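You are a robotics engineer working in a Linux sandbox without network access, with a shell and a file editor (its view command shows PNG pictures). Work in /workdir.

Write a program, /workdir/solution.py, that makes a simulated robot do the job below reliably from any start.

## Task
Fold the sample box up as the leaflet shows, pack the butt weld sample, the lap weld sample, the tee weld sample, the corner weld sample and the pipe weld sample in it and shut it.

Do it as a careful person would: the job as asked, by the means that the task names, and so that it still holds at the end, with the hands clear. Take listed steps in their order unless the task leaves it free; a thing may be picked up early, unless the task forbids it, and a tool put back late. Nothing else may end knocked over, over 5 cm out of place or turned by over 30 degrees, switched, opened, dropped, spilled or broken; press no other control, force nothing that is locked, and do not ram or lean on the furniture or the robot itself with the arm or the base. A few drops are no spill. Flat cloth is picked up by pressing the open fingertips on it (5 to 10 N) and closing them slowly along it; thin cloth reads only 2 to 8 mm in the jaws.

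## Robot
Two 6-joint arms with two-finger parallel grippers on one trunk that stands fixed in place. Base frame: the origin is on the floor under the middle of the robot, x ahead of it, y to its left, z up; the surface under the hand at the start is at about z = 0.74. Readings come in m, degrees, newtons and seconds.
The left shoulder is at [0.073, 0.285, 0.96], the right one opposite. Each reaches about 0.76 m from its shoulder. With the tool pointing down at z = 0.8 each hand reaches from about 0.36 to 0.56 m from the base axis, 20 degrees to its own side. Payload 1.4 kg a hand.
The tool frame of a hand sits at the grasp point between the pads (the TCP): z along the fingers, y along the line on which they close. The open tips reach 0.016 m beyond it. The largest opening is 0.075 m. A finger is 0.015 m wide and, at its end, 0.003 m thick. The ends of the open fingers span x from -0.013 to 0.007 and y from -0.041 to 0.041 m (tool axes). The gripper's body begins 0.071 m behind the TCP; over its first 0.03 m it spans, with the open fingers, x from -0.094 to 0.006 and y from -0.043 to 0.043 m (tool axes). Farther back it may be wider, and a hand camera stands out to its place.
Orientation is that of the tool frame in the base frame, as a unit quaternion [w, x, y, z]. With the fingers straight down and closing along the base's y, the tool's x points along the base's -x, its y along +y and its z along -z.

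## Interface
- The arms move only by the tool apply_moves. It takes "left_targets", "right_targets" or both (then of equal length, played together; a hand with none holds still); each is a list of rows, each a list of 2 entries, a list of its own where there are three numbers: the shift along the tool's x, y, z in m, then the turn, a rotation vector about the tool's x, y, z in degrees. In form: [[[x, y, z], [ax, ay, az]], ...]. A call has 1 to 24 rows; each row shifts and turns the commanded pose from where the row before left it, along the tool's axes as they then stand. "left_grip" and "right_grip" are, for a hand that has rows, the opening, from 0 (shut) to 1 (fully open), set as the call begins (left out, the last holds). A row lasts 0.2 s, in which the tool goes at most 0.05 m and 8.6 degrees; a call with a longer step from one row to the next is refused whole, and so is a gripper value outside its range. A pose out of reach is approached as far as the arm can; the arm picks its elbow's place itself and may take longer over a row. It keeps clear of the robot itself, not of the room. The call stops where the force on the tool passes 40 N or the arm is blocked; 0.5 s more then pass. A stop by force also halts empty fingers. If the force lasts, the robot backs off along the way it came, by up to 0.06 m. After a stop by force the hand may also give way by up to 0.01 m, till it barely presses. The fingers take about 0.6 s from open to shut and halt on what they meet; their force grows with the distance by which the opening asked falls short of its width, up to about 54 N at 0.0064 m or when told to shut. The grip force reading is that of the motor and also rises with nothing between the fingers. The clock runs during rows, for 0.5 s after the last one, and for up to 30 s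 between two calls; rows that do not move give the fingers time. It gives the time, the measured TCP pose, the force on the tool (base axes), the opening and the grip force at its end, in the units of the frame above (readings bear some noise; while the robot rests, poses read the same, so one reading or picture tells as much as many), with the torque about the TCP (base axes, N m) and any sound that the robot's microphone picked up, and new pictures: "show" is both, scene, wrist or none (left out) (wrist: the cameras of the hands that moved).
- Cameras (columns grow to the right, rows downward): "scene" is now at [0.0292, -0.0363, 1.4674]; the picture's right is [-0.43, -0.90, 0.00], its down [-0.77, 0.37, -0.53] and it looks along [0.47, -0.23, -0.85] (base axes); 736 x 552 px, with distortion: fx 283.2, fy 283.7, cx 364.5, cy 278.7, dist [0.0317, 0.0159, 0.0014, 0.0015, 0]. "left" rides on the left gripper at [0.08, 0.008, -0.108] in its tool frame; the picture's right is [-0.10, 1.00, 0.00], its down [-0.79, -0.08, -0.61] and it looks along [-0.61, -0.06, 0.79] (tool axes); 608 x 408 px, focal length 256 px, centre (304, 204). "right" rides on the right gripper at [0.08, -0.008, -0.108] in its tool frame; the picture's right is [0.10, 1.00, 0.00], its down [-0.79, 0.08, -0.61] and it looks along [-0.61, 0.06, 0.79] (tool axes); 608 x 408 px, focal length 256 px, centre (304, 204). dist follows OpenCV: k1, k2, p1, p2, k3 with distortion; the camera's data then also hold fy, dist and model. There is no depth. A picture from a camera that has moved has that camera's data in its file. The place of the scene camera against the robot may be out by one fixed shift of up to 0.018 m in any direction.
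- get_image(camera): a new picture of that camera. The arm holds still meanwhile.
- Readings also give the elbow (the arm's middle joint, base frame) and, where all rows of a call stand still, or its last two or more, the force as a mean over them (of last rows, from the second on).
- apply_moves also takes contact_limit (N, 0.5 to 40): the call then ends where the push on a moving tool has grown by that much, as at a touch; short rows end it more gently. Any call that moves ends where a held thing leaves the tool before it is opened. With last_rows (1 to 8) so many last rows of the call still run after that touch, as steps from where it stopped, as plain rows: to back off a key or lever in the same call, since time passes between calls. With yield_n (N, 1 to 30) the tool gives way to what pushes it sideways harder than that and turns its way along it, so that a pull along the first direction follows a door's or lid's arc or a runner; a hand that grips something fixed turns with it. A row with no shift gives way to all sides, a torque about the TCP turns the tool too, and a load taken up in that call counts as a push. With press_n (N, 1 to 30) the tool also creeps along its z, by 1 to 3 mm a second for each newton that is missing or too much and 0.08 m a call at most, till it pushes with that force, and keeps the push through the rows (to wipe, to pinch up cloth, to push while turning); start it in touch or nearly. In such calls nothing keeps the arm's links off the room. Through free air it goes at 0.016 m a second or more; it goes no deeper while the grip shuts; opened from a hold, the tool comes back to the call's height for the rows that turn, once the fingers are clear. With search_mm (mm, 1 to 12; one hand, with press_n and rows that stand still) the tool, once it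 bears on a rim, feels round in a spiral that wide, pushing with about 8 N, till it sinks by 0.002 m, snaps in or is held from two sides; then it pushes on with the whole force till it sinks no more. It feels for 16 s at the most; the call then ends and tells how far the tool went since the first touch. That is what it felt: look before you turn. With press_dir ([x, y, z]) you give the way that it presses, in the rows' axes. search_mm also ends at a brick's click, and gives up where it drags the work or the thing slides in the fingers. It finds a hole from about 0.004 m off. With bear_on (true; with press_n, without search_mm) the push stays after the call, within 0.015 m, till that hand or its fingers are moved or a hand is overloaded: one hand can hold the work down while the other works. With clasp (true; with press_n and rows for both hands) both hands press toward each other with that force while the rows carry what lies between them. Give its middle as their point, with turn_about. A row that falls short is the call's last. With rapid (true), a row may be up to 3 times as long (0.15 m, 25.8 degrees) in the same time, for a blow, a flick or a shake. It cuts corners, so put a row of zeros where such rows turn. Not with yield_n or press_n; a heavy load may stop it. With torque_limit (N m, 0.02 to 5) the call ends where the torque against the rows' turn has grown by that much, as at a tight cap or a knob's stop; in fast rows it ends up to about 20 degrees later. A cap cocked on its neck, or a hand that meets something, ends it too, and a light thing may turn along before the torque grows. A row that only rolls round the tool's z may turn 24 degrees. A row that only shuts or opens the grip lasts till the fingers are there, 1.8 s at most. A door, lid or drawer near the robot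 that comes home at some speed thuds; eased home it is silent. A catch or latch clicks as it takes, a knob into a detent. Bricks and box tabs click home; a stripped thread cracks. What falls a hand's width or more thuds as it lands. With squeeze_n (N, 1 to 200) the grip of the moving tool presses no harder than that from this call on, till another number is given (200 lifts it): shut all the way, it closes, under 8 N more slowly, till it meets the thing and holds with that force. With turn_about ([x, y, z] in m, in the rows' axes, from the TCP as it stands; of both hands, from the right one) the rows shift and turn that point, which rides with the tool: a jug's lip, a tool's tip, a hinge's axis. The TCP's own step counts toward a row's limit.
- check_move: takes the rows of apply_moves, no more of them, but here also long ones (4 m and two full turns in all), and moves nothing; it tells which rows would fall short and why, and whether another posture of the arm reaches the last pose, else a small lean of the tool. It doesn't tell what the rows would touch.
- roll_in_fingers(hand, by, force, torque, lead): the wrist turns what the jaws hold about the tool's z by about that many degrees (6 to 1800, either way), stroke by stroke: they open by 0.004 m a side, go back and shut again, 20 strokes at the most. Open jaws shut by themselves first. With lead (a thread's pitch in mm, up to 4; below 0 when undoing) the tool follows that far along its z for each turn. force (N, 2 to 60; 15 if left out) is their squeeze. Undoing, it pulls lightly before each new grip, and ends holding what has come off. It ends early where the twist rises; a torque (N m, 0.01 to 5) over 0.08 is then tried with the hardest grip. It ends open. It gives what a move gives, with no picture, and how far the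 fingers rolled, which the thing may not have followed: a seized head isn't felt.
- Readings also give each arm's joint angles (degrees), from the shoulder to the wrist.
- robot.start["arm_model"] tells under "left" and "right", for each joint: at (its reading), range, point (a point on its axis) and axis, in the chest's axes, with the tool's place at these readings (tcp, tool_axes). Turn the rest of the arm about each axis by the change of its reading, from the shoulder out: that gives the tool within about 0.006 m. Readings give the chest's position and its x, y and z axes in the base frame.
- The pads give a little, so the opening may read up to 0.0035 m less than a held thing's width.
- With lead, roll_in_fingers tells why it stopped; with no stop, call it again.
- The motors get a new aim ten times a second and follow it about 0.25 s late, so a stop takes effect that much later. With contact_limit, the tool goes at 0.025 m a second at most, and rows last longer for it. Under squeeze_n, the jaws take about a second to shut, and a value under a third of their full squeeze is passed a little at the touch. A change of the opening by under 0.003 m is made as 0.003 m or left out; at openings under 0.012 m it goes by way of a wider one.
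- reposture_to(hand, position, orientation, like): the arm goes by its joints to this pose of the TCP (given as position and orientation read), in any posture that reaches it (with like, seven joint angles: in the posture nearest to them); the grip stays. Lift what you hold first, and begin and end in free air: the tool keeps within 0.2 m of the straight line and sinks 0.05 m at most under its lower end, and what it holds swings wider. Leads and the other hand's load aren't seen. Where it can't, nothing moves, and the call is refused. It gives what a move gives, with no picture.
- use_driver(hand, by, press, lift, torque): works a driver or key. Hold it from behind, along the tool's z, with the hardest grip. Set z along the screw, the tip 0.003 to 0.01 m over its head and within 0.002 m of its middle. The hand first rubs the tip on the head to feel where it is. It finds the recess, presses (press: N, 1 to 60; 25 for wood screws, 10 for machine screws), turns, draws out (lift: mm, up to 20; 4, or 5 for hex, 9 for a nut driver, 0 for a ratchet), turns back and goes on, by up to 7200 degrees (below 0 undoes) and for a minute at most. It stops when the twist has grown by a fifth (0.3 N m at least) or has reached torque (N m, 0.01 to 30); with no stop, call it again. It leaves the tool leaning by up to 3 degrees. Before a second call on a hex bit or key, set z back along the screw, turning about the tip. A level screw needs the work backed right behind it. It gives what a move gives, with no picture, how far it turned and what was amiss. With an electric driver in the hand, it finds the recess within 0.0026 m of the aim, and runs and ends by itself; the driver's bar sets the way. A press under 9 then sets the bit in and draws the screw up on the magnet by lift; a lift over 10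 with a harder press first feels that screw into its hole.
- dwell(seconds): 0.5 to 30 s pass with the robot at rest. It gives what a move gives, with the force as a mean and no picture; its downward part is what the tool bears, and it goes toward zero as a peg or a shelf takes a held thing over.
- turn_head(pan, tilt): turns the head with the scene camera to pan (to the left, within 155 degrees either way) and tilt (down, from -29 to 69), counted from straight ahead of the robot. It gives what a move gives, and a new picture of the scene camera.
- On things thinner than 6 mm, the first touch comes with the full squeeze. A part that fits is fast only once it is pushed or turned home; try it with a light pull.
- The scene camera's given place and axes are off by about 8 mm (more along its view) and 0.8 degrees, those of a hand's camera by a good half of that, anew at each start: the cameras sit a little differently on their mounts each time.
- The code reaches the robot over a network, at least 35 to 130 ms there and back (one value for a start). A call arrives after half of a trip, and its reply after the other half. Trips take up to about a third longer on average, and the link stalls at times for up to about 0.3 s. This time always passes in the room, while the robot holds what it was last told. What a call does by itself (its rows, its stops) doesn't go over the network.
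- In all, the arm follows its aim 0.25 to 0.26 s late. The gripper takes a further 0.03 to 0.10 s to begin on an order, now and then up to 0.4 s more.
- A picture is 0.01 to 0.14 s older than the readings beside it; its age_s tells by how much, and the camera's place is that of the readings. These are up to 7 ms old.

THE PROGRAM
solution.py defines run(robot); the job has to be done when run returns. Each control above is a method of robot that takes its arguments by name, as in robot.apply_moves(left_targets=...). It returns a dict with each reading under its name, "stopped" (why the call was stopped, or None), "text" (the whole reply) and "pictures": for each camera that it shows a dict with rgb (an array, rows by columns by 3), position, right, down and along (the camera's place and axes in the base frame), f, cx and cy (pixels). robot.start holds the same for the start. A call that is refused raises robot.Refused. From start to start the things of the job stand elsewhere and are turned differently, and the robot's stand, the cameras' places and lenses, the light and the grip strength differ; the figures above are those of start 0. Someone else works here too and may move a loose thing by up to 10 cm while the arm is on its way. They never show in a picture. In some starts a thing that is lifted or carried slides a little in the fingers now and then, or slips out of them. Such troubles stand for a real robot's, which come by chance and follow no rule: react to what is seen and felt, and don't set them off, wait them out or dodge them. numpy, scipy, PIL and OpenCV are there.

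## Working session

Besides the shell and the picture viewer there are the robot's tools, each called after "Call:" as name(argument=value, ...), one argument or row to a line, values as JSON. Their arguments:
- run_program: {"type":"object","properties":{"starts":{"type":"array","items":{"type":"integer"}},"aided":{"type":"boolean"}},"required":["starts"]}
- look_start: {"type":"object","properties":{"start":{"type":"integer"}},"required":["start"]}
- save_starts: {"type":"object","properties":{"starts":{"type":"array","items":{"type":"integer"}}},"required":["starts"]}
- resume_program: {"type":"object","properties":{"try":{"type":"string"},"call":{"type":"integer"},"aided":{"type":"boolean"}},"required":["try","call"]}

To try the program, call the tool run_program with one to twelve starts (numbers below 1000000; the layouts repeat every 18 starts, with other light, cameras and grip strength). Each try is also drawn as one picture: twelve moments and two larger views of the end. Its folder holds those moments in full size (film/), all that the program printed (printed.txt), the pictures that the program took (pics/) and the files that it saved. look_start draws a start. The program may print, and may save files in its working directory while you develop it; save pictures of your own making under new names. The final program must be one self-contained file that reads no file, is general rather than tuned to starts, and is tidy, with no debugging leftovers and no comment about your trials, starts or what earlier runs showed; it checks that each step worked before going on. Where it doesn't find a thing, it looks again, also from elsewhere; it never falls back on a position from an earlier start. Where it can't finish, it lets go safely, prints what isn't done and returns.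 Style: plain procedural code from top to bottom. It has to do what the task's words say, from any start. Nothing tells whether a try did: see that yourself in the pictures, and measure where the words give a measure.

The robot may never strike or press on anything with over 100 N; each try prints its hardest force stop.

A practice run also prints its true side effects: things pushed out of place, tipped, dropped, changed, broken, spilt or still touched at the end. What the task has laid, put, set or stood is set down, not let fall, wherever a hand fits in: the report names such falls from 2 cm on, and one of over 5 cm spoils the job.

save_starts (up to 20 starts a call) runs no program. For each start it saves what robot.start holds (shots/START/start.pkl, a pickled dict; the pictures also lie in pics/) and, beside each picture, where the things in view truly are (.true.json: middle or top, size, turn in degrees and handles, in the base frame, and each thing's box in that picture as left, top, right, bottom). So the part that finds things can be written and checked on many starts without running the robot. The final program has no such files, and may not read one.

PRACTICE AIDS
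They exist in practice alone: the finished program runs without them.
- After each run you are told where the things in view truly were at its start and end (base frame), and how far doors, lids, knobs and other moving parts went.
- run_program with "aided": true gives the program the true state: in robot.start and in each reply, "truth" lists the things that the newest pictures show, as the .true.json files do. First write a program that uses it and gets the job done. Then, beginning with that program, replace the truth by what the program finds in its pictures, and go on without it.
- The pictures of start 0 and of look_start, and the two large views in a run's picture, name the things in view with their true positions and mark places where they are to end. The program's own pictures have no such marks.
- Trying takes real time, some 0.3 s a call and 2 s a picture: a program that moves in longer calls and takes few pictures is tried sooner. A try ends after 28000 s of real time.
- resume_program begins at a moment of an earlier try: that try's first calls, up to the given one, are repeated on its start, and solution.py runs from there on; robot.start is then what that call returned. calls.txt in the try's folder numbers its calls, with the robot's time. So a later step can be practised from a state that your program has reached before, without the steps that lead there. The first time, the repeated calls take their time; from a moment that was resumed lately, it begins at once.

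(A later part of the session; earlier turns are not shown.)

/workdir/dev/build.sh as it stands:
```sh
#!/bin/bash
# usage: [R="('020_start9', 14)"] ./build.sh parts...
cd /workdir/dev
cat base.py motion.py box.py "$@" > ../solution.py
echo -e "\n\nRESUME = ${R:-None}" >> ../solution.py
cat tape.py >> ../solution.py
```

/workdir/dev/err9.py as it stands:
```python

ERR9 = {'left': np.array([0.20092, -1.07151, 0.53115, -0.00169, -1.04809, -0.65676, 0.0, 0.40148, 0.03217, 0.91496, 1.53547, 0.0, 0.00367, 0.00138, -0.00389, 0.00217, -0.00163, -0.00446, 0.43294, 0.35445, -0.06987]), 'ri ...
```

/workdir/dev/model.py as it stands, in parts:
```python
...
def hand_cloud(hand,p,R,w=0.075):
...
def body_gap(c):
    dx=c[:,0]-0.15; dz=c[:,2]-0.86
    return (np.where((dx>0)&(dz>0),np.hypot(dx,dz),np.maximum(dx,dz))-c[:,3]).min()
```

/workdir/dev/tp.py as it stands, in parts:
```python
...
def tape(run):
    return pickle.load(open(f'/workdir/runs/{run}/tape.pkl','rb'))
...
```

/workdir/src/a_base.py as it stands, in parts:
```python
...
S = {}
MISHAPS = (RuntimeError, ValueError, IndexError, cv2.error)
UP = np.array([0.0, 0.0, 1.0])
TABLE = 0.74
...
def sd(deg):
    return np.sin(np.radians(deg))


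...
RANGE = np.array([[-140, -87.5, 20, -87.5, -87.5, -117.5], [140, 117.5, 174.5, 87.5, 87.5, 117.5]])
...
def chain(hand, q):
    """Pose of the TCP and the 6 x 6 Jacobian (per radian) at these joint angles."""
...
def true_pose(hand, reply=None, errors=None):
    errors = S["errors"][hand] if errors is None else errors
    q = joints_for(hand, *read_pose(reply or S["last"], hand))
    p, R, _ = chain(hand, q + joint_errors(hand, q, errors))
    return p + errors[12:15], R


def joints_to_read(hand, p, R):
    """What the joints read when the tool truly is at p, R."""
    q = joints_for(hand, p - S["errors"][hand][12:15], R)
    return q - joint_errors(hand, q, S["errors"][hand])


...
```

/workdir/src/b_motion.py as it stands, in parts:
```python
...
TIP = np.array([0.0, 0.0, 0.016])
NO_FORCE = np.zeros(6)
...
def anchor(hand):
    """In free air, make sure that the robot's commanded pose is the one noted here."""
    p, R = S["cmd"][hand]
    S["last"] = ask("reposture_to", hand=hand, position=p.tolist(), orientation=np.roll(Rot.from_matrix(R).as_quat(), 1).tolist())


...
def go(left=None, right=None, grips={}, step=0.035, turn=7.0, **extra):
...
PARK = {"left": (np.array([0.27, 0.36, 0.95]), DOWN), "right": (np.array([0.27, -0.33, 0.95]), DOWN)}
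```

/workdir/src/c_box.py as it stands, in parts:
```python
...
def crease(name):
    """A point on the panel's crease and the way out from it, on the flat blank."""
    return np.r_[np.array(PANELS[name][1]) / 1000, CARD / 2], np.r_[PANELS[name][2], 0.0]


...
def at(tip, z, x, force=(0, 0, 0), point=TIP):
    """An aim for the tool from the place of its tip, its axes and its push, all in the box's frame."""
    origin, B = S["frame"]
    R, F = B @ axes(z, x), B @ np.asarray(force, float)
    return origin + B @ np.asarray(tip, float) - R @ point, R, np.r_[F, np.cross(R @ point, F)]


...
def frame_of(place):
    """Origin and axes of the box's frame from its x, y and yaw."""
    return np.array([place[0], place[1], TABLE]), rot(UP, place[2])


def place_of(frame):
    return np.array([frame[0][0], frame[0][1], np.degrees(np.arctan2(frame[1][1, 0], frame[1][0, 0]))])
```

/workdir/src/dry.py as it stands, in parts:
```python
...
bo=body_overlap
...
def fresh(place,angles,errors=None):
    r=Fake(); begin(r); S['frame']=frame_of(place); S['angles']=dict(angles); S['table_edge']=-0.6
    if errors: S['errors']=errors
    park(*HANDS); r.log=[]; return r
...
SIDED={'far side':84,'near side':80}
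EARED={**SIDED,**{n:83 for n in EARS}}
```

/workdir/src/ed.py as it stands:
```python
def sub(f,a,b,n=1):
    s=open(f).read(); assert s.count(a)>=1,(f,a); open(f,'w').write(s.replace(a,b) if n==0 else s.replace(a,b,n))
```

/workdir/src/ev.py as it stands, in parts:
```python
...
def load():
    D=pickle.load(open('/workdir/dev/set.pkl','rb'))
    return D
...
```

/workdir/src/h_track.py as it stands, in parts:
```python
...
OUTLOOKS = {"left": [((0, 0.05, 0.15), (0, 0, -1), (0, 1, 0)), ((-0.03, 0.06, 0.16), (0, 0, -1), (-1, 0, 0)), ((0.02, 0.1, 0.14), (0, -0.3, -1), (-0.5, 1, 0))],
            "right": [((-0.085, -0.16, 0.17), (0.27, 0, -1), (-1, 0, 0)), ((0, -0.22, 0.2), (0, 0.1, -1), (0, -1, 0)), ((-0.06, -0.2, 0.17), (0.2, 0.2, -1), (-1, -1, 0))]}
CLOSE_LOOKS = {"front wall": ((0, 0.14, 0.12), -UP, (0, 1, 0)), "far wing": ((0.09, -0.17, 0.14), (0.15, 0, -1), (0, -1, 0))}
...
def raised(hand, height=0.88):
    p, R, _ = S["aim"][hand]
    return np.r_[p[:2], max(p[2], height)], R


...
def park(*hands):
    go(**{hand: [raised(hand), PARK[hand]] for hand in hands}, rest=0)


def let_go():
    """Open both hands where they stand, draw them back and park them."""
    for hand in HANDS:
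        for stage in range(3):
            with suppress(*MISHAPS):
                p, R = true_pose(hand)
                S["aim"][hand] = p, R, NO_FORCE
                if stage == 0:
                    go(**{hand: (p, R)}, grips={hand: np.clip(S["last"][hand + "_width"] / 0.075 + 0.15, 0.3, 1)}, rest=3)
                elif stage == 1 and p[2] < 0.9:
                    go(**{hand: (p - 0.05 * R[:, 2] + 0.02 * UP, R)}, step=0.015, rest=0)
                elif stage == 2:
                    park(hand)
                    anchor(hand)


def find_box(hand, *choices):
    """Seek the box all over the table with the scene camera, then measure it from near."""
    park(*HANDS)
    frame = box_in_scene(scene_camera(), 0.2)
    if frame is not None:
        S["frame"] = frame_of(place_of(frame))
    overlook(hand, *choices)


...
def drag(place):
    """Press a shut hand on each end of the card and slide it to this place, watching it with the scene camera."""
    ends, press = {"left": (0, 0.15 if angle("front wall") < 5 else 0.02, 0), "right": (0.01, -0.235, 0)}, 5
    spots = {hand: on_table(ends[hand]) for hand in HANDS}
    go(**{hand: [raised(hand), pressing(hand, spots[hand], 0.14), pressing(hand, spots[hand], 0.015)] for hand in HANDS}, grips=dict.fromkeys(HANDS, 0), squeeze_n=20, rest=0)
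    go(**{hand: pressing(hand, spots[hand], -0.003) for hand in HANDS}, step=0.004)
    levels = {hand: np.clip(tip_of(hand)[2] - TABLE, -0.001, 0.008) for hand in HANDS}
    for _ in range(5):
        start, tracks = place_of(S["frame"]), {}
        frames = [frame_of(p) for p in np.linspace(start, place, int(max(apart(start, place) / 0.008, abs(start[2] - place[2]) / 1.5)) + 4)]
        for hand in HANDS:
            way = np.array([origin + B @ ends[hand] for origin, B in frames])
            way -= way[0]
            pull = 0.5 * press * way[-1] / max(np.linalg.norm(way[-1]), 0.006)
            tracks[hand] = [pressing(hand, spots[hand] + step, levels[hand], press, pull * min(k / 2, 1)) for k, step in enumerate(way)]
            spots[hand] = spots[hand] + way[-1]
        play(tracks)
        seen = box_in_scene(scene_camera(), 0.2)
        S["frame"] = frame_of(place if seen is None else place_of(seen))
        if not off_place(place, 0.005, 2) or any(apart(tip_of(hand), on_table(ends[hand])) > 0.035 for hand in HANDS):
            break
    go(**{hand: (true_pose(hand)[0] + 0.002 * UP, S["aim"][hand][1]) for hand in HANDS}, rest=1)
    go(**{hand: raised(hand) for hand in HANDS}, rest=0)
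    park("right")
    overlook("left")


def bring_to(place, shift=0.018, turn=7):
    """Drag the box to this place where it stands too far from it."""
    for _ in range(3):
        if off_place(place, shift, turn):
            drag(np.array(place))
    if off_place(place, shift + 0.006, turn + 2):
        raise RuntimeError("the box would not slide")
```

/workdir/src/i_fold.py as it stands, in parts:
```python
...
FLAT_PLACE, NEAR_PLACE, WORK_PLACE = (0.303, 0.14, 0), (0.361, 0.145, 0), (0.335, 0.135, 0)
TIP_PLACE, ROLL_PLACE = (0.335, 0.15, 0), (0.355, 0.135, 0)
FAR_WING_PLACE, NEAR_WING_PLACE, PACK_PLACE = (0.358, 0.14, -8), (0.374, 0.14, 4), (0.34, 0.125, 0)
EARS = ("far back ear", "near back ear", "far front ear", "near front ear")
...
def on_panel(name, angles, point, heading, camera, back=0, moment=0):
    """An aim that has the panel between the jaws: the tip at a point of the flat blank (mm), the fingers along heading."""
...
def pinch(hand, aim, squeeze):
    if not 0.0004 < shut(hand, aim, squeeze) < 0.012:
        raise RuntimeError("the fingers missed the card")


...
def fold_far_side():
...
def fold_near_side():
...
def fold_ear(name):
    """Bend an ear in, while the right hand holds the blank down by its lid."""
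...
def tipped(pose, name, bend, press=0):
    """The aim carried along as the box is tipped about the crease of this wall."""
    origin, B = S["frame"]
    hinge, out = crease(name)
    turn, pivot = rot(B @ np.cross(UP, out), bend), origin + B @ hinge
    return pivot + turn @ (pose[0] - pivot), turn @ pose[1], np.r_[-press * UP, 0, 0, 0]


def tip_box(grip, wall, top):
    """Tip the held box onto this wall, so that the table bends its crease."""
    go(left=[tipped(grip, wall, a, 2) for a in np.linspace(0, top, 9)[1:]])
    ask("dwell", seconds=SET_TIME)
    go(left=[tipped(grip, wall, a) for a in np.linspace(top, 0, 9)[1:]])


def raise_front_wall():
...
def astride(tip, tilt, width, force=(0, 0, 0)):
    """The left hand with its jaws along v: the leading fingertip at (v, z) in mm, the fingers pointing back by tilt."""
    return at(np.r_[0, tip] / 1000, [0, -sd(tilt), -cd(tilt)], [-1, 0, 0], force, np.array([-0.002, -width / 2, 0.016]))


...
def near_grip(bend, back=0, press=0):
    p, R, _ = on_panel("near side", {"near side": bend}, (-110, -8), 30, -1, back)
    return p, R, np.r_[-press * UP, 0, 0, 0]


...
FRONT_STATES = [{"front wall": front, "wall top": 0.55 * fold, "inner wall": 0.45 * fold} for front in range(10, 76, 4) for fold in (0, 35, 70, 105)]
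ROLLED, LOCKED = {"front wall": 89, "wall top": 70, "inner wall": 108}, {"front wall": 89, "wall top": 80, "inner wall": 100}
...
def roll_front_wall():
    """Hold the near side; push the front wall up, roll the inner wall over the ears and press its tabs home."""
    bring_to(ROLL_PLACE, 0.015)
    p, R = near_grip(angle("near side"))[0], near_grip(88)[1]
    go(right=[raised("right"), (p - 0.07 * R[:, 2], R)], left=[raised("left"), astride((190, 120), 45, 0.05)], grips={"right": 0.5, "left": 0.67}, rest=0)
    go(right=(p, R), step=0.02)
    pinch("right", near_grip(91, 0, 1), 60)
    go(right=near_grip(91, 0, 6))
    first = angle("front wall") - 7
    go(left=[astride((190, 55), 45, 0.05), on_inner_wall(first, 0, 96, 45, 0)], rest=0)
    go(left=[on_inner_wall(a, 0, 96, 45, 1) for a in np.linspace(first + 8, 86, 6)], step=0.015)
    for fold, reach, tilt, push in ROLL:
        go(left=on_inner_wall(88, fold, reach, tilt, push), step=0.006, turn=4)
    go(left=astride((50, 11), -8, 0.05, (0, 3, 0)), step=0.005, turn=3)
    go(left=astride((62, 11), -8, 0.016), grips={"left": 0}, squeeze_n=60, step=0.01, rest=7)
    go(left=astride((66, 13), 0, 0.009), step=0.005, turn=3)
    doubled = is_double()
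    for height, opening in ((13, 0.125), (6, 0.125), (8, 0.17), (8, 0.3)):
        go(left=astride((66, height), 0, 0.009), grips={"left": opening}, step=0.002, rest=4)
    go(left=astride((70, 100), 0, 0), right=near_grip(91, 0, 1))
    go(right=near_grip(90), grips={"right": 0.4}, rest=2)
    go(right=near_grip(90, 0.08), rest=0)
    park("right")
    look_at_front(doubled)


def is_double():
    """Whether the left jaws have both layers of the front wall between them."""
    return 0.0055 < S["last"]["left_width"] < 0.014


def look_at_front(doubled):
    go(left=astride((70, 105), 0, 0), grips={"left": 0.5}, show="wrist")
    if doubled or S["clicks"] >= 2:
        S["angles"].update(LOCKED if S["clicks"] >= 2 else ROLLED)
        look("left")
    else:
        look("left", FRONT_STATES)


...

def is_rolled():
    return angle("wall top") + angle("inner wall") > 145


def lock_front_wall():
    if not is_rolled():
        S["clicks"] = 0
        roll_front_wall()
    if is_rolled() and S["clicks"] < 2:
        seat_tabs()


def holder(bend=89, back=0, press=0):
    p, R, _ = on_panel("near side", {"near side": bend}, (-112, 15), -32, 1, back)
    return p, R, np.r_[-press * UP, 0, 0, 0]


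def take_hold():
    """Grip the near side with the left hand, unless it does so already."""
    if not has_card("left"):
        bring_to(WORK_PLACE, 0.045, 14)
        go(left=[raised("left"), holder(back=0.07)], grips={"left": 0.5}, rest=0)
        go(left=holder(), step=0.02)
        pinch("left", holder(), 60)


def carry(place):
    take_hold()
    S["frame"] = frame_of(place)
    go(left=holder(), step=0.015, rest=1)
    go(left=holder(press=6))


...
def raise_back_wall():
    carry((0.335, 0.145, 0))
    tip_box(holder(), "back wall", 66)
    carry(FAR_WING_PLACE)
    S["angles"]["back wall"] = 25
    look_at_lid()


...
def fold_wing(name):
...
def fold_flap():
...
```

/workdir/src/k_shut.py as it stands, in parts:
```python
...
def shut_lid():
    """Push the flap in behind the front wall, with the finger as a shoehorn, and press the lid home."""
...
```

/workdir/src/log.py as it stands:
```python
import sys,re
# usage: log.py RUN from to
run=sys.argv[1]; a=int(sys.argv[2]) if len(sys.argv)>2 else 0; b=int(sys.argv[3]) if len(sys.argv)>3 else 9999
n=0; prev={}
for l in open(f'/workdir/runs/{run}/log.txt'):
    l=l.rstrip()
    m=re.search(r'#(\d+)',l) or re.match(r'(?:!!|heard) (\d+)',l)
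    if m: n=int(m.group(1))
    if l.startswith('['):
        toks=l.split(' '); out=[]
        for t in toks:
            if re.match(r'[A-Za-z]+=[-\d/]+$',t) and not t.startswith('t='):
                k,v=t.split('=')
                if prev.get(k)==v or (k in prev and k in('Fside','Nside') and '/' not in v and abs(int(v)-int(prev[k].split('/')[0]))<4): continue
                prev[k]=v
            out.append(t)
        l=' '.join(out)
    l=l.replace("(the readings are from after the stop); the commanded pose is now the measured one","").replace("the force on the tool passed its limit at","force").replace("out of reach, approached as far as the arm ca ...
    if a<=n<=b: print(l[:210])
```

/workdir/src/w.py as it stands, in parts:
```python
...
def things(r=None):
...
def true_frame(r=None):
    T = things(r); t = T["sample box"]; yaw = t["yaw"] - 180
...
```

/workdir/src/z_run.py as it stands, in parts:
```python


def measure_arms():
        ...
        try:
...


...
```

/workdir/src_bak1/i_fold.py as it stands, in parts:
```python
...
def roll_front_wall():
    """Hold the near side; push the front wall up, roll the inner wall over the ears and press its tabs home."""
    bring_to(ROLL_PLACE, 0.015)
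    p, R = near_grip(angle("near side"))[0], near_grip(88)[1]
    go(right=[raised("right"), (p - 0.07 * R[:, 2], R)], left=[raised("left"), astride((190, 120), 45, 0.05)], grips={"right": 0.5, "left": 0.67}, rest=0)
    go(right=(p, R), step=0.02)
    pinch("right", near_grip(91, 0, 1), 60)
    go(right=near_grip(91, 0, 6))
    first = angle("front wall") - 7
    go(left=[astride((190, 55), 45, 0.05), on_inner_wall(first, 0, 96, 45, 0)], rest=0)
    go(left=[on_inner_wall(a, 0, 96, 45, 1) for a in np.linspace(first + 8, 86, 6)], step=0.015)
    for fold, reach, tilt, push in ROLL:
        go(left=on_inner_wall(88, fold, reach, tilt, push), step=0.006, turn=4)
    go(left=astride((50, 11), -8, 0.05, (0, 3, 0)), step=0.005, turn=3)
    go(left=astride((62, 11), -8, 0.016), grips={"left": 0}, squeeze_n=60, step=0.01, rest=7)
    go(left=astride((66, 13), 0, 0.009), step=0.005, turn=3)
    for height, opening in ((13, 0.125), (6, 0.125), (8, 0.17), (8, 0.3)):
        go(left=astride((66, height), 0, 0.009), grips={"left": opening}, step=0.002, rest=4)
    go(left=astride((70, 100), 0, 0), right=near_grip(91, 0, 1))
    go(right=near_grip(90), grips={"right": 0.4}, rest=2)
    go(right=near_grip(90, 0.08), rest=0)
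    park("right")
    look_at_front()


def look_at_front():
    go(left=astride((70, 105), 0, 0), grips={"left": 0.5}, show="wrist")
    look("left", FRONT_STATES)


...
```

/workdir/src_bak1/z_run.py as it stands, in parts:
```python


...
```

```bash
cd /workdir/src; cat > t19.py <<'E'
exec(open('/workdir/src/w.py').read())
def show(run,a,b):
    S.update(pickle.load(open(f'/workdir/runs/{run}/cal.pkl','rb')))
    st,calls=tape(run); print(run)
    for i in range(a,b+1):
        r=calls[i-1][1]; T=things(r)
        if 'sample box' in T: fr=true_frame(r)
        if 'left_width' not in r: continue
        p,R=true_pose('left',r); tip=p+R@(TIP+[-0.002,-r['left_width']/2,0])
        g=lambda n: f"{T[n]['now']:.0f}" if n in T else '-'
        print(f" {i} box {1000*fr[0][0]:.0f},{1000*fr[0][1]:.0f},{(place_of(fr)[2]):.0f} t{T['sample box']['tilt'] if 'sample box' in T else '-'} {g('front wall')},{g('wall top')},{g('inner wall')} ears {g('far front ear')},{g('near front ear')} lead {np.int32(1000*fr[1].T@(tip-fr[0]))} F{np.int32(np.round(r['left_wrist_force']))} w{1000*r['left_width']:.0f} wr{1000*r['right_width']:.0f}")
for a in sys.argv[1:]:
    run,i,j=a.split(':'); show(run,int(i),int(j))
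E
python3 log.py 061_start2 170 180;python3 log.py 061_start15 180 186;python3 log.py 061_start6 230 231; python3 t19.py 061_start2:181:194 061_start15:188:201 061_start6:235:248
```

```text
[l ok 94/0.43] #175 t=466 box=(351,133,-0.9) err=(-4,0,0.1) frontW=39 Nfe=89/83 Nbe=81
[l ok 116/0.48] #183 t=481 box=(353,136,-0.7) err=(-2,-5,-0.7) frontW=39 Nfe=88/83 Nbe=81/83
[l ok 144/0.62] #230 t=570 box=(346,140,-0.6) err=(2,4,0.4) frontW=38 Nfe=89/83
061_start2
 181 box 355,133,-1 t0 82,4,3 ears 88,89 lead [-5 83 94] F[1 2 0] w50 wr2
 182 box 355,133,-1 t0 90,10,8 ears 91,90 lead [-4 62 95] F[1 2 0] w50 wr2
 183 box 355,133,-1 t0 90,30,13 ears 92,90 lead [-4 47 86] F[-1  1  2] w50 wr2
 184 box 355,133,-1 t0 90,57,13 ears 96,90 lead [-4 38 71] F[-2  2  3] w50 wr2
 185 box 355,133,-1 t0 90,79,13 ears 98,90 lead [-3 34 56] F[-1  0  4] w50 wr2
 186 box 355,133,-1 t0 90,97,13 ears 92,90 lead [-3 39 43] F[ 0 -2  5] w50 wr2
 187 box 355,133,-1 t0 90,98,33 ears 91,90 lead [-3 44 33] F[ 0 -3  5] w50 wr2
 188 box 355,133,-1 t0 90,98,54 ears 90,90 lead [-3 53 25] F[ 0 -2  4] w50 wr2
 189 box 355,133,-1 t0 90,98,56 ears 90,90 lead [-4 49 16] F[-2  0  4] w50 wr2
 190 box 356,131,-2 t0 90,68,112 ears 90,90 lead [-2 66 19] F[0 7 5] w10 wr2
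 191 box 355,132,-1 t0 90,62,117 ears 90,90 lead [-1 67 20] F[ 2 -1  4] w8 wr2
 192 box 355,132,-1 t0 90,69,110 ears 90,90 lead [-2 66 20] F[0 1 0] w10 wr2
 193 box 355,132,-1 t0 90,70,109 ears 90,90 lead [-3 66 11] F[-1  0  1] w10 wr2
 194 box 355,132,-1 t0 90,69,109 ears 90,90 lead [-3 66 10] F[1 0 9] w10 wr2
061_start15
 188 box 355,141,0 t0 39,1,0 ears 84,86 lead [ -6 146  49] F[ 2  1 -1] w50 wr2
 189 box 355,141,0 t0 82,4,3 ears 88,89 lead [-3 78 94] F[ 1  2 -1] w50 wr2
 190 box 355,141,0 t0 90,10,9 ears 91,90 lead [-1 56 94] F[1 2 0] w50 wr2
 191 box 355,141,0 t0 90,29,13 ears 92,90 lead [-1 42 86] F[-2  3  2] w50 wr2
 192 box 355,141,0 t0 90,55,13 ears 96,90 lead [-1 31 72] F[-2  1  3] w50 wr2
 193 box 355,141,0 t0 90,76,13 ears 98,90 lead [-1 28 57] F[-1  0  3] w50 wr2
 194 box 355,141,0 t0 88,97,13 ears 91,90 lead [-1 33 44] F[ 0 -2  5] w50 wr2
 195 box 355,141,0 t0 88,97,32 ears 90,90 lead [-1 38 34] F[-1 -3  6] w50 wr2
 196 box 355,141,0 t0 89,98,51 ears 90,90 lead [-1 45 26] F[-1 -4  5] w50 wr2
 197 box 355,141,0 t0 89,97,57 ears 90,90 lead [-1 43 16] F[-1 -1  3] w50 wr2
 198 box 356,139,-1 t0 90,67,113 ears 90,90 lead [ 0 60 18] F[0 7 6] w10 wr2
 199 box 356,139,-1 t0 90,63,116 ears 90,90 lead [ 0 62 19] F[ 3 -1  4] w8 wr2
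 200 box 356,139,-1 t0 90,70,108 ears 90,90 lead [ 0 59 17] F[1 0 2] w10 wr2
 201 box 356,139,-1 t0 90,70,108 ears 90,90 lead [ 0 60 17] F[ 0  0 10] w10 wr2
061_start6
 235 box 346,137,-1 t0 39,0,0 ears 84,86 lead [-12 159  46] F[ 1  0 -1] w50 wr2
 236 box 346,137,-1 t0 81,4,3 ears 88,89 lead [-4 87 93] F[1 1 0] w50 wr2
 237 box 346,137,-1 t0 90,9,8 ears 91,90 lead [-1 66 92] F[1 2 1] w50 wr2
 238 box 346,137,-1 t0 91,30,13 ears 92,90 lead [-1 53 83] F[0 4 2] w50 wr2
 239 box 346,137,-1 t0 90,60,13 ears 96,90 lead [-1 43 68] F[-2  1  5] w50 wr2
 240 box 346,137,-1 t0 90,84,12 ears 96,90 lead [-1 41 53] F[-2  1  5] w50 wr2
 241 box 346,137,-1 t0 90,97,16 ears 93,90 lead [ 0 45 43] F[ 0 -1  6] w50 wr2
 242 box 346,137,-1 t0 90,98,41 ears 92,90 lead [-1 49 30] F[ 0 -3  5] w50 wr2
 243 box 346,137,-1 t0 90,98,60 ears 91,90 lead [-1 57 21] F[ 0 -4  5] w50 wr2
 244 box 346,137,-1 t0 90,97,61 ears 90,90 lead [-3 53 11] F[-1 -2  2] w50 wr2
 245 box 347,133,-2 t0 90,68,112 ears 90,90 lead [-1 69 12] F[-2  7  6] w10 wr2
 246 box 347,134,-1 t0 90,67,113 ears 90,90 lead [ 0 70 13] F[ 2 -2  2] w9 wr2
 247 box 347,134,-1 t0 90,70,108 ears 90,90 lead [ 0 68 13] F[2 0 2] w10 wr2
 248 box 347,134,-1 t0 90,70,108 ears 90,90 lead [ 0 68 12] F[-1 -1  8] w10 wr2
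```

```bash
cd /workdir/src; python3 t19.py 061_start2:195:201 061_start15:202:208 061_start6:249:261; python3 log.py 061_start2 194 200;  python3 log.py 061_start15 197 207
```

```text
061_start2
 195 box 355,132,-1 t0 90,69,109 ears 90,90 lead [-7 66  5] F[ 1  0 -1] w13 wr2
 196 box 355,132,-1 t0 90,70,109 ears 90,90 lead [-7 61  6] F[0 0 0] w22 wr2
 197 box 365,152,-2 t6 90,70,109 ears 90,90 lead [-12  46  96] F[ 1  2 -1] w22 wr2
 198 box 364,152,-1 t0 52,52,63 ears 84,84 lead [-14  41  97] F[0 0 0] w22 wr30
 199 box 364,152,-1 t0 52,52,63 ears 84,84 lead [-14  41  97] F[ 1  0 -1] w22 wr30
 200 box 364,152,-1 t0 52,52,63 ears 84,84 lead [-13  41  98] F[ 0  0 -1] w22 wr30
 201 box 364,152,-1 t0 52,52,63 ears 84,84 lead [-14  33 101] F[ 0 -1 -1] w37 wr30
061_start15
 202 box 356,139,-1 t0 90,70,108 ears 90,90 lead [-4 59  9] F[ 0 -1 -1] w13 wr2
 203 box 356,139,-1 t0 89,70,100 ears 90,90 lead [-4 53  9] F[ 0 -2 -1] w23 wr2
 204 box 357,140,-1 t0 52,52,62 ears 84,87 lead [ -1  52 104] F[ 0  0 -1] w23 wr2
 205 box 357,140,-1 t0 52,52,62 ears 84,85 lead [ -1  52 104] F[0 0 0] w23 wr30
 206 box 357,140,-1 t0 52,52,62 ears 84,85 lead [ -1  52 104] F[0 0 0] w23 wr30
 207 box 357,140,-1 t0 52,52,62 ears 84,85 lead [ -1  52 104] F[ 0  0 -1] w23 wr30
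 208 box 357,140,-1 t0 52,52,62 ears 84,85 lead [ -4  45 105] F[ 1  0 -2] w37 wr30
061_start6
 249 box 347,134,-1 t0 90,70,108 ears 90,90 lead [-4 68  5] F[ 1 -1  0] w14 wr2
 250 box 347,134,-1 t0 90,70,108 ears 90,90 lead [-5 64  5] F[ 1 -1 -1] w23 wr2
 251 box 347,134,-1 t0 90,70,108 ears 90,90 lead [-4 64 98] F[0 0 0] w23 wr2
 252 box 347,134,-1 t0 90,70,108 ears 90,90 lead [-4 64 98] F[ 0  0 -1] w23 wr30
 253 box 347,134,-1 t0 90,70,108 ears 90,90 lead [-4 64 98] F[ 0  0 -1] w23 wr30
 254 box 347,134,-1 t0 90,70,108 ears 90,90 lead [-3 63 99] F[-2  1  0] w23 wr30
 255 box 347,134,-1 t0 90,70,108 ears 90,90 lead [ -5  57 101] F[ 0  0 -1] w37 wr30
 256 box 347,134,-1 t0 90,70,108 ears 90,90 lead [-3 58 99] F[0 0 0] w30 wr30
 257 box 347,134,-1 t0 90,70,108 ears 90,90 lead [-4 57 24] F[0 0 1] w30 wr30
 258 box 348,133,0 t0 90,70,110 ears 90,90 lead [-5 69 22] F[0 0 3] w9 wr30
 259 box 348,133,0 t0 90,78,102 ears 90,90 lead [-5 70 20] F[-1 -1 26] w9 wr30
 260 box 348,133,0 t0 90,81,100 ears 90,90 lead [-7 71 17] F[-2  0 31] w9 wr30
 261 box 348,133,0 t0 90,81,100 ears 90,90 lead [-5 69 20] F[0 0 0] w9 wr30
```

```bash
cd /workdir/src; python3 - <<'E'
from ed import sub
s=open('i_fold.py').read()
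a=s.index('    doubled = is_double()\n    for height, opening'); b=s.index('def is_rolled')
s=s[:a]+'''    go(left=astride((66, 13), 0, 0.009), grips={"left": 0.14}, rest=3)
    doubled = press_tabs()
    go(right=near_grip(91, 0, 1), rest=0)
    go(right=near_grip(90), grips={"right": 0.4}, rest=2)
    go(right=near_grip(90, 0.08), rest=0)
    park("right")
    look_at_front(doubled)


def press_tabs():
    """Grip the double wall lightly and slide down it till both tabs click into their slots; then lift the hand off.
    Tells whether the jaws had both layers between them."""
    for squeeze in (18, 24, 14):
        go(left=astride((70, 28), 0, 0), step=0.005, rest=1)
        go(left=astride((70, 28), 0, 0), grips={"left": 0}, squeeze_n=squeeze, rest=6)
        doubled = 0.0055 < S["last"]["left_width"] < 0.014
        for height in (22, 12):
            if doubled and S["clicks"] < 2:
                go(left=astride((70, height), 0, 0, -21 * UP), step=0.003)
        go(left=true_pose("left"))
        go(left=S["aim"]["left"], grips={"left": 0.16}, rest=3)
        if S["clicks"] >= 2 or not doubled:
            break
    go(left=S["aim"]["left"], grips={"left": 0.4})
    go(left=astride((70, 100), 0, 0), step=0.02, rest=0)
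    return doubled


def look_at_front(doubled):
    go(left=astride((70, 105), 0, 0), grips={"left": 0.5}, show="wrist")
    if S["clicks"] >= 2:
        S["angles"].update(LOCKED)
        look("left")
    else:
        look("left", FRONT_STATES)


def seat_tabs():
    go(left=[raised("left"), astride((55, 100), 0, 0.03)], grips={"left": 0.4}, rest=0)
    go(left=astride((55, 28), 0, 0.03), step=0.02)
    look_at_front(press_tabs())


'''+s[b:]
s=s.replace('''    doubled = press_tabs()
''','''    press_tabs()
''').replace('''    look_at_front(doubled)
''','''    look_at_front()
''').replace('def look_at_front(doubled):','def look_at_front():').replace('    look_at_front(press_tabs())','    press_tabs()\n    look_at_front()').replace('''    return doubled
''','').replace('''then lift the hand off.
    Tells whether the jaws had both layers between them."""''','''then lift the hand off."""''')
s=s.replace('''    if not is_rolled():
        S["clicks"] = 0
        roll_front_wall()
    if is_rolled() and S["clicks"] < 2:
        seat_tabs()''','''    if is_rolled():
        seat_tabs()
    else:
        S["clicks"] = 0
        roll_front_wall()''')
# tipping
s=s.replace('''def tip_box(grip, wall, top):
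    """Tip the held box onto this wall, so that the table bends its crease."""
    go(left=[tipped(grip, wall, a, 2) for a in np.linspace(0, top, 9)[1:]])''','''def tip_box(grip, wall, top):
    """Tip the held box onto this wall, so that the table bends its crease. The push comes late, or the card would turn in the jaws."""
    go(left=[tipped(grip, wall, a, 4.5 * (a / top) ** 3) for a in np.linspace(0, top, 9)[1:]])''')
s=s.replace('''def carry(place):
    take_hold()
    S["frame"] = frame_of(place)
    go(left=holder(), step=0.015, rest=1)
    go(left=holder(press=6))''','''def carry(place, press=6):
    take_hold()
    S["frame"] = frame_of(place)
    go(left=holder(), step=0.015, rest=1)
    go(left=holder(press=press))''')
s=s.replace('''    carry((0.335, 0.145, 0))
    tip_box(holder(), "back wall", 66)
''','''    park("right")
    carry((0.335, 0.145, 0), 0)
    tip_box(holder(), "back wall", 68)
    go(left=holder(), grips={"left": 0.2}, rest=3)
    pinch("left", holder(), 60)
''')
s=s.replace('bring_to(WORK_PLACE, 0.045, 14)','bring_to((0.355, 0.135, 0), 0.055, 18)')
open('i_fold.py','w').write(s)
s=open('h_track.py').read()
a=s.index('def let_go'); b=s.index('def find_box')
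s=s[:a]+'''def let_go():
    """Open the hands where they stand, draw them back and park them. The right one gets a second turn, in case the left was in its way."""
    for hand in ("right", "left", "right"):
        for stage in range(3):
            with suppress(*MISHAPS):
                p, R = true_pose(hand)
                S["aim"][hand] = p, R, NO_FORCE
                if stage == 0 and p[2] < 0.87:
                    go(**{hand: (p, R)}, grips={hand: np.clip(S["last"][hand + "_width"] / 0.075 + 0.15, 0.3, 1)}, rest=3)
                elif stage == 1 and p[2] < 0.87:
                    go(**{hand: (p - 0.05 * R[:, 2] + 0.02 * UP, R)}, step=0.015, rest=0)
                elif stage == 2 and np.linalg.norm(p - PARK[hand][0]) > 0.03:
                    park(hand)
                    anchor(hand)


'''+s[b:]
open('h_track.py','w').write(s)
E
cat > lim.py <<'E'
exec(open('/workdir/src/dry.py').read())
import inspect
HITS={}
cf=command_for
def command_for(hand,p,R,force):
    q=joints_to_read(hand,p,R); m=np.minimum(q-RANGE[0],RANGE[1]-q); k=int(m.argmin())
    out=cf(hand,p,R,force)
    f=[f for f in inspect.stack(0) if f.function not in ('command_for','play','go','shut','pinch','<listcomp>','<dictcomp>')][0]
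    key=(f.function,f.lineno,hand[0]); sh=1000*S['robot'].shift
    old=HITS.get(key,(99,0,0)); HITS[key]=(min(old[0],m[k]),k+1 if m[k]<old[0] else old[1],max(old[2],1000*bo(*chain(hand,np.clip(q,*RANGE))[:2],S['opening'][hand])))
    return out
def flush(tag,lim=4):
    print(tag,'; '.join(f"{k[0]}:{k[1]}{k[2]} j{v[1]} {v[0]:.0f} sh{v[2]:.0f}" for k,v in HITS.items() if v[0]<lim or v[2]>2)); HITS.clear()
def look(*a): pass
def overlook(hand,*c):
    o=([CLOSE_LOOKS[name] for options in c for name in options[0] if name in CLOSE_LOOKS] + OUTLOOKS[hand])[0]
    go(**{hand: [raised(hand), at(*o)]})
BOXED={**EARED,**LOCKED}
def all_steps():
    r=fresh(FLAT_PLACE,{}); fold_far_side(); flush('far')
    r=fresh(FLAT_PLACE,{'far side':50}); fold_far_side(); flush('far2')
    r=fresh(NEAR_PLACE,{'far side':84,'near side':30}); fold_near_side(); flush('near')
    r=fresh(WORK_PLACE,{'far side':84,'near side':70}); fold_near_side(); flush('near2')
    r=fresh(WORK_PLACE,SIDED)
    for n in EARS: fold_ear(n); flush(n)
    r=fresh(WORK_PLACE,EARED); raise_front_wall(); flush('raise front')
    r=fresh(ROLL_PLACE,{**EARED,'front wall':38}); roll_front_wall(); flush('roll')
    r=fresh(ROLL_PLACE,BOXED); raise_back_wall(); flush('back')
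    for bw in (17,22,27):
        r=fresh(FAR_WING_PLACE,{**BOXED,'back wall':bw}); carry(FAR_WING_PLACE); HITS.clear(); fold_wing('far wing'); flush(f'far wing {bw}'); fold_wing('near wing'); flush(f'near wing {bw}'); fold_flap(); flush(f'flap {bw}')
    for pl in (PACK_PLACE,(0.355,0.135,-5),(0.33,0.115,5)):
        r=fresh(pl,{**BOXED,'back wall':18,'flap':58}); set_box_ready=lambda:0; shut_lid(); flush('shut')
if __name__=='__main__' and len(sys.argv)>1 and sys.argv[1]=='all': all_steps()
E
python3 lim.py all
```

```text
far 
far2 
near 
near2 
far back ear 
near back ear 
far front ear 
near front ear 
raise front raise_front_wall:186l j4 3 sh0; overlook:17l j4 -1 sh0
roll 
back 
far wing 17 
near wing 17 fold_wing:344r j6 -54 sh0; fold_wing:345r j6 -28 sh0
flap 17 
far wing 22 
near wing 22 fold_wing:344r j6 -38 sh0; fold_wing:345r j6 -17 sh0
flap 22 
far wing 27 
near wing 27 fold_wing:344r j6 -25 sh0; fold_wing:345r j6 -8 sh0
flap 27 
shut 
shut 
shut 
```

```bash
cd /workdir/src; cat > t20.py <<'E'
exec(open('/workdir/src/lim.py').read())
import itertools
def wg(bend,heading,back=0): return on_panel('near wing', {**S["angles"], 'near wing': bend}, (-116, -222), heading, -1, back)
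res=[]
r=fresh(NEAR_WING_PLACE,BOXED)
for y,yaw,hd,first,up in itertools.product((0.14,0.16,0.18),(-2,4,9),(74,82,90),(38,46,54),(0,)):
    m=99; b=1; low=1
    for bw in (18,26):
        S['frame']=frame_of((0.374,y,yaw)); S['angles']={**BOXED,'back wall':bw}
        p,R=wg(0,hd)[0],wg(first,hd)[1]; Z=wg(0,90)[1][:,2]
        for q,Q,w in [(p-0.045*Z,R,0.052),(p,R,0.052)]+[(*wg(a,hd)[:2],0.003) for a in (first,70,90,120,152)]+[(*wg(90,hd,0.06)[:2],0.02)]:
            j=joints_to_read('right',q,Q); m=min(m,np.minimum(j-RANGE[0],RANGE[1]-j).min())
            c=model.hand_cloud('right',q,Q,w); b=min(b,model.body_gap(c)); low=min(low,(q+Q@[0.08,-0.008,-0.108])[2]-0.022-TABLE)
    res.append((min(m,1000*b*0.7,1000*low+8),y,yaw,hd,first,round(m),round(1000*b),round(1000*low)))
for x in sorted(res)[::-1][:12]: print(np.round(x,2))
print([x for x in res if x[1:5]==(0.14,4,90,38)])
E
python3 t20.py
```

```text
[17.33  0.18  9.   74.   54.   17.   40.   37.  ]
[14.46  0.16  9.   74.   54.   14.   40.   37.  ]
[14.38  0.18  9.   74.   46.   14.   33.   42.  ]
[14.27  0.18  4.   90.   54.   15.   31.    6.  ]
[13.55  0.18  4.   90.   46.   14.   26.   14.  ]
[12.17  0.18  9.   82.   54.   12.   48.   22.  ]
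[11.56  0.18  9.   74.   38.   12.   28.   47.  ]
[11.11  0.18  4.   82.   54.   11.   24.   22.  ]
[10.94  0.16  4.   82.   54.   11.   24.   22.  ]
[ 9.16  0.16  9.   74.   46.    9.   33.   42.  ]
[ 9.1   0.14  4.   82.   54.    9.   24.   22.  ]
[ 9.1   0.16  4.   82.   46.    9.   18.   28.  ]
[(np.float64(-29.796082779077153), 0.14, 4, 90, 38, -30, 22, 15)]
```

```bash
cd /workdir/src; cat > t20.py <<'E'
exec(open('/workdir/src/lim.py').read())
import itertools
def wg(bend,heading,back=0): return on_panel('near wing', {**S["angles"], 'near wing': bend}, (-116, -222), heading, -1, back)
res=[]
r=fresh(NEAR_WING_PLACE,BOXED)
for y,yaw,hd,first in itertools.product((0.16,0.18,0.2),(4,7,10,13),(72,78,84),(42,50)):
    m=99; b=1; low=1; x=0.39-0.25*sd(yaw)
    for bw in (18,26):
        S['frame']=frame_of((x,y,yaw)); S['angles']={**BOXED,'back wall':bw}
        p,R=wg(0,hd)[0],wg(first,hd)[1]; Z=wg(0,90)[1][:,2]
        for q,Q,w in [(p-0.048*Z,R,0.064),(p,R,0.064)]+[(*wg(a,hd)[:2],0.003) for a in (first,70,90,120,152)]+[(*wg(90,hd,0.06)[:2],0.02)]:
            j=joints_to_read('right',q,Q); m=min(m,np.minimum(j-RANGE[0],RANGE[1]-j).min())
            c=model.hand_cloud('right',q,Q,w); b=min(b,model.body_gap(c)); low=min(low,(q+Q@[0.08,-0.008,-0.108])[2]-0.022-TABLE)
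    res.append((min(m,1000*b*0.6,1000*low+8),1000*x,1000*y,yaw,hd,first,round(m),round(1000*b),round(1000*low)))
for x in sorted(res)[::-1][:10]: print(np.round(x))
E
python3 t20.py; python3 - <<'E'
import json
for s in range(18):
    T=json.load(open(f'/workdir/shots/{s}/pics/000_scene.true.json'))['things']
    print(s,[(t['name'][:10],[round(c,3) for c in t['centre'][:2]],[round(c,3) for c in t.get('size',[])[:2]],round(t.get('yaw',0))) for t in T if any(k in t['name'] for k in ('case','cloth')) and 'lid' not in t['name'] and 'latch' not in t['name'] and 'handle' not in t['name']][:3])
E
```

```text
[ 11. 347. 200.  10.  84.  50.  15.  19.  21.]
[ 11. 360. 200.   7.  84.  50.  14.  18.  21.]
[ 11. 360. 180.   7.  84.  50.  13.  18.  21.]
[ 10. 373. 200.   4.  84.  50.  11.  17.  21.]
[ 10. 373. 180.   4.  84.  50.  11.  17.  21.]
[ 10. 373. 160.   4.  84.  50.  11.  17.  21.]
[  9. 334. 200.  13.  78.  50.  14.  14.  32.]
[  8. 347. 200.  10.  84.  42.   8.  15.  28.]
[  8. 360. 200.   7.  84.  42.  12.  13.  28.]
[  8. 347. 200.  10.  78.  50.  14.  13.  32.]
0 []
1 []
2 []
3 []
4 []
5 []
6 []
7 []
8 []
9 []
10 []
11 []
12 []
13 []
14 []
15 []
16 []
17 []
```

```bash
cd /workdir/src; ls -la; wc -l [a-n]_*.py z_run.py; cat build.sh
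```

```text
total 280
drwxr-xr-x  2 agent agent  4096 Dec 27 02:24 .
drwxr-xr-x 11 agent agent  4096 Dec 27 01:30 ..
-rw-r--r--  1 agent agent  6132 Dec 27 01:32 a_base.py
-rw-r--r--  1 agent agent  7020 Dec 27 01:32 b_motion.py
-rw-r--r--  1 agent agent   778 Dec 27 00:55 brief.py
-rwxr-xr-x  1 agent agent   243 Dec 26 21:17 build.sh
-rw-r--r--  1 agent agent  2920 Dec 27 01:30 c_box.py
-rw-r--r--  1 agent agent 13641 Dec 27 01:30 d_see.py
-rw-r--r--  1 agent agent  6243 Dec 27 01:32 dev.py
-rw-r--r--  1 agent agent  1903 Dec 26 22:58 dry.py
-rw-r--r--  1 agent agent  6106 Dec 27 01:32 e_calibrate.py
-rw-r--r--  1 agent agent   134 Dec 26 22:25 ed.py
-rw-r--r--  1 agent agent  2296 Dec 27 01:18 ev.py
-rw-r--r--  1 agent agent   961 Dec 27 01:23 ev2.py
-rw-r--r--  1 agent agent  6576 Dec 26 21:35 f_samples.py
-rw-r--r--  1 agent agent  9569 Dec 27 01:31 g_pick.py
-rw-r--r--  1 agent agent  7004 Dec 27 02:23 h_track.py
-rw-r--r--  1 agent agent 17750 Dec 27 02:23 i_fold.py
-rw-r--r--  1 agent agent  5813 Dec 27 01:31 j_pack.py
-rw-r--r--  1 agent agent  3206 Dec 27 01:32 k_shut.py
-rw-r--r--  1 agent agent  2096 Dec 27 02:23 lim.py
-rw-r--r--  1 agent agent  1060 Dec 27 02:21 log.py
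-rw-r--r--  1 agent agent  1260 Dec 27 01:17 mkset.py
-rw-r--r--  1 agent agent   848 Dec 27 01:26 moved.py
-rwxr-xr-x  1 agent agent   257 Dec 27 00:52 p.sh
-rw-r--r--  1 agent agent   509 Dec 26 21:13 t1.py
-rw-r--r--  1 agent agent   189 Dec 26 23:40 t10.py
-rw-r--r--  1 agent agent   515 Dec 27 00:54 t11.py
-rw-r--r--  1 agent agent   843 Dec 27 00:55 t12.py
-rw-r--r--  1 agent agent   731 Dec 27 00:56 t13.py
-rw-r--r--  1 agent agent   393 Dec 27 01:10 t14.py
-rw-r--r--  1 agent agent   969 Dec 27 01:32 t15.py
-rw-r--r--  1 agent agent  1040 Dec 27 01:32 t16.py
-rw-r--r--  1 agent agent   558 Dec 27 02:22 t17.py
-rw-r--r--  1 agent agent   742 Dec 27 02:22 t18.py
-rw-r--r--  1 agent agent   919 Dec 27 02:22 t19.py
-rw-r--r--  1 agent agent  1454 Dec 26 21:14 t2.py
-rw-r--r--  1 agent agent  1041 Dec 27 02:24 t20.py
-rw-r--r--  1 agent agent  1387 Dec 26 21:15 t3.py
-rw-r--r--  1 agent agent  1276 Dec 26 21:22 t4.py
-rw-r--r--  1 agent agent  1149 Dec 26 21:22 t5.py
-rw-r--r--  1 agent agent  1033 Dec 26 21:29 t6.py
-rw-r--r--  1 agent agent  1348 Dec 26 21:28 t7.py
-rw-r--r--  1 agent agent  1327 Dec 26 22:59 t8.py
-rw-r--r--  1 agent agent   325 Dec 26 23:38 t9.py
-rw-r--r--  1 agent agent   547 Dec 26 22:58 v1.py
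-rw-r--r--  1 agent agent  2045 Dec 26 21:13 w.py
-rw-r--r--  1 agent agent  1223 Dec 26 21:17 x1.py
-rw-r--r--  1 agent agent   249 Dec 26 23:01 x2.py
-rw-r--r--  1 agent agent  2136 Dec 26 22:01 x3.py
-rw-r--r--  1 agent agent   109 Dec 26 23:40 x4.py
-rw-r--r--  1 agent agent   428 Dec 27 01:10 x5.py
-rw-r--r--  1 agent agent   431 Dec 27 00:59 y_measure.py
-rw-r--r--  1 agent agent  1025 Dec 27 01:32 z_run.py
  159 a_base.py
  162 b_motion.py
   65 c_box.py
  230 d_see.py
  101 e_calibrate.py
  112 f_samples.py
  176 g_pick.py
  143 h_track.py
  407 i_fold.py
  132 j_pack.py
   71 k_shut.py
   32 z_run.py
 1790 total
#!/bin/bash
# usage: [R="('020_start9', 14)"] ./build.sh extra parts...
cd /workdir/src
cat [a-n]_*.py "$@" > ../solution.py
echo -e "\n\nRESUME = ${R:-None}" >> ../solution.py
cat dev.py >> ../solution.py
python3 -m py_compile ../solution.py
```

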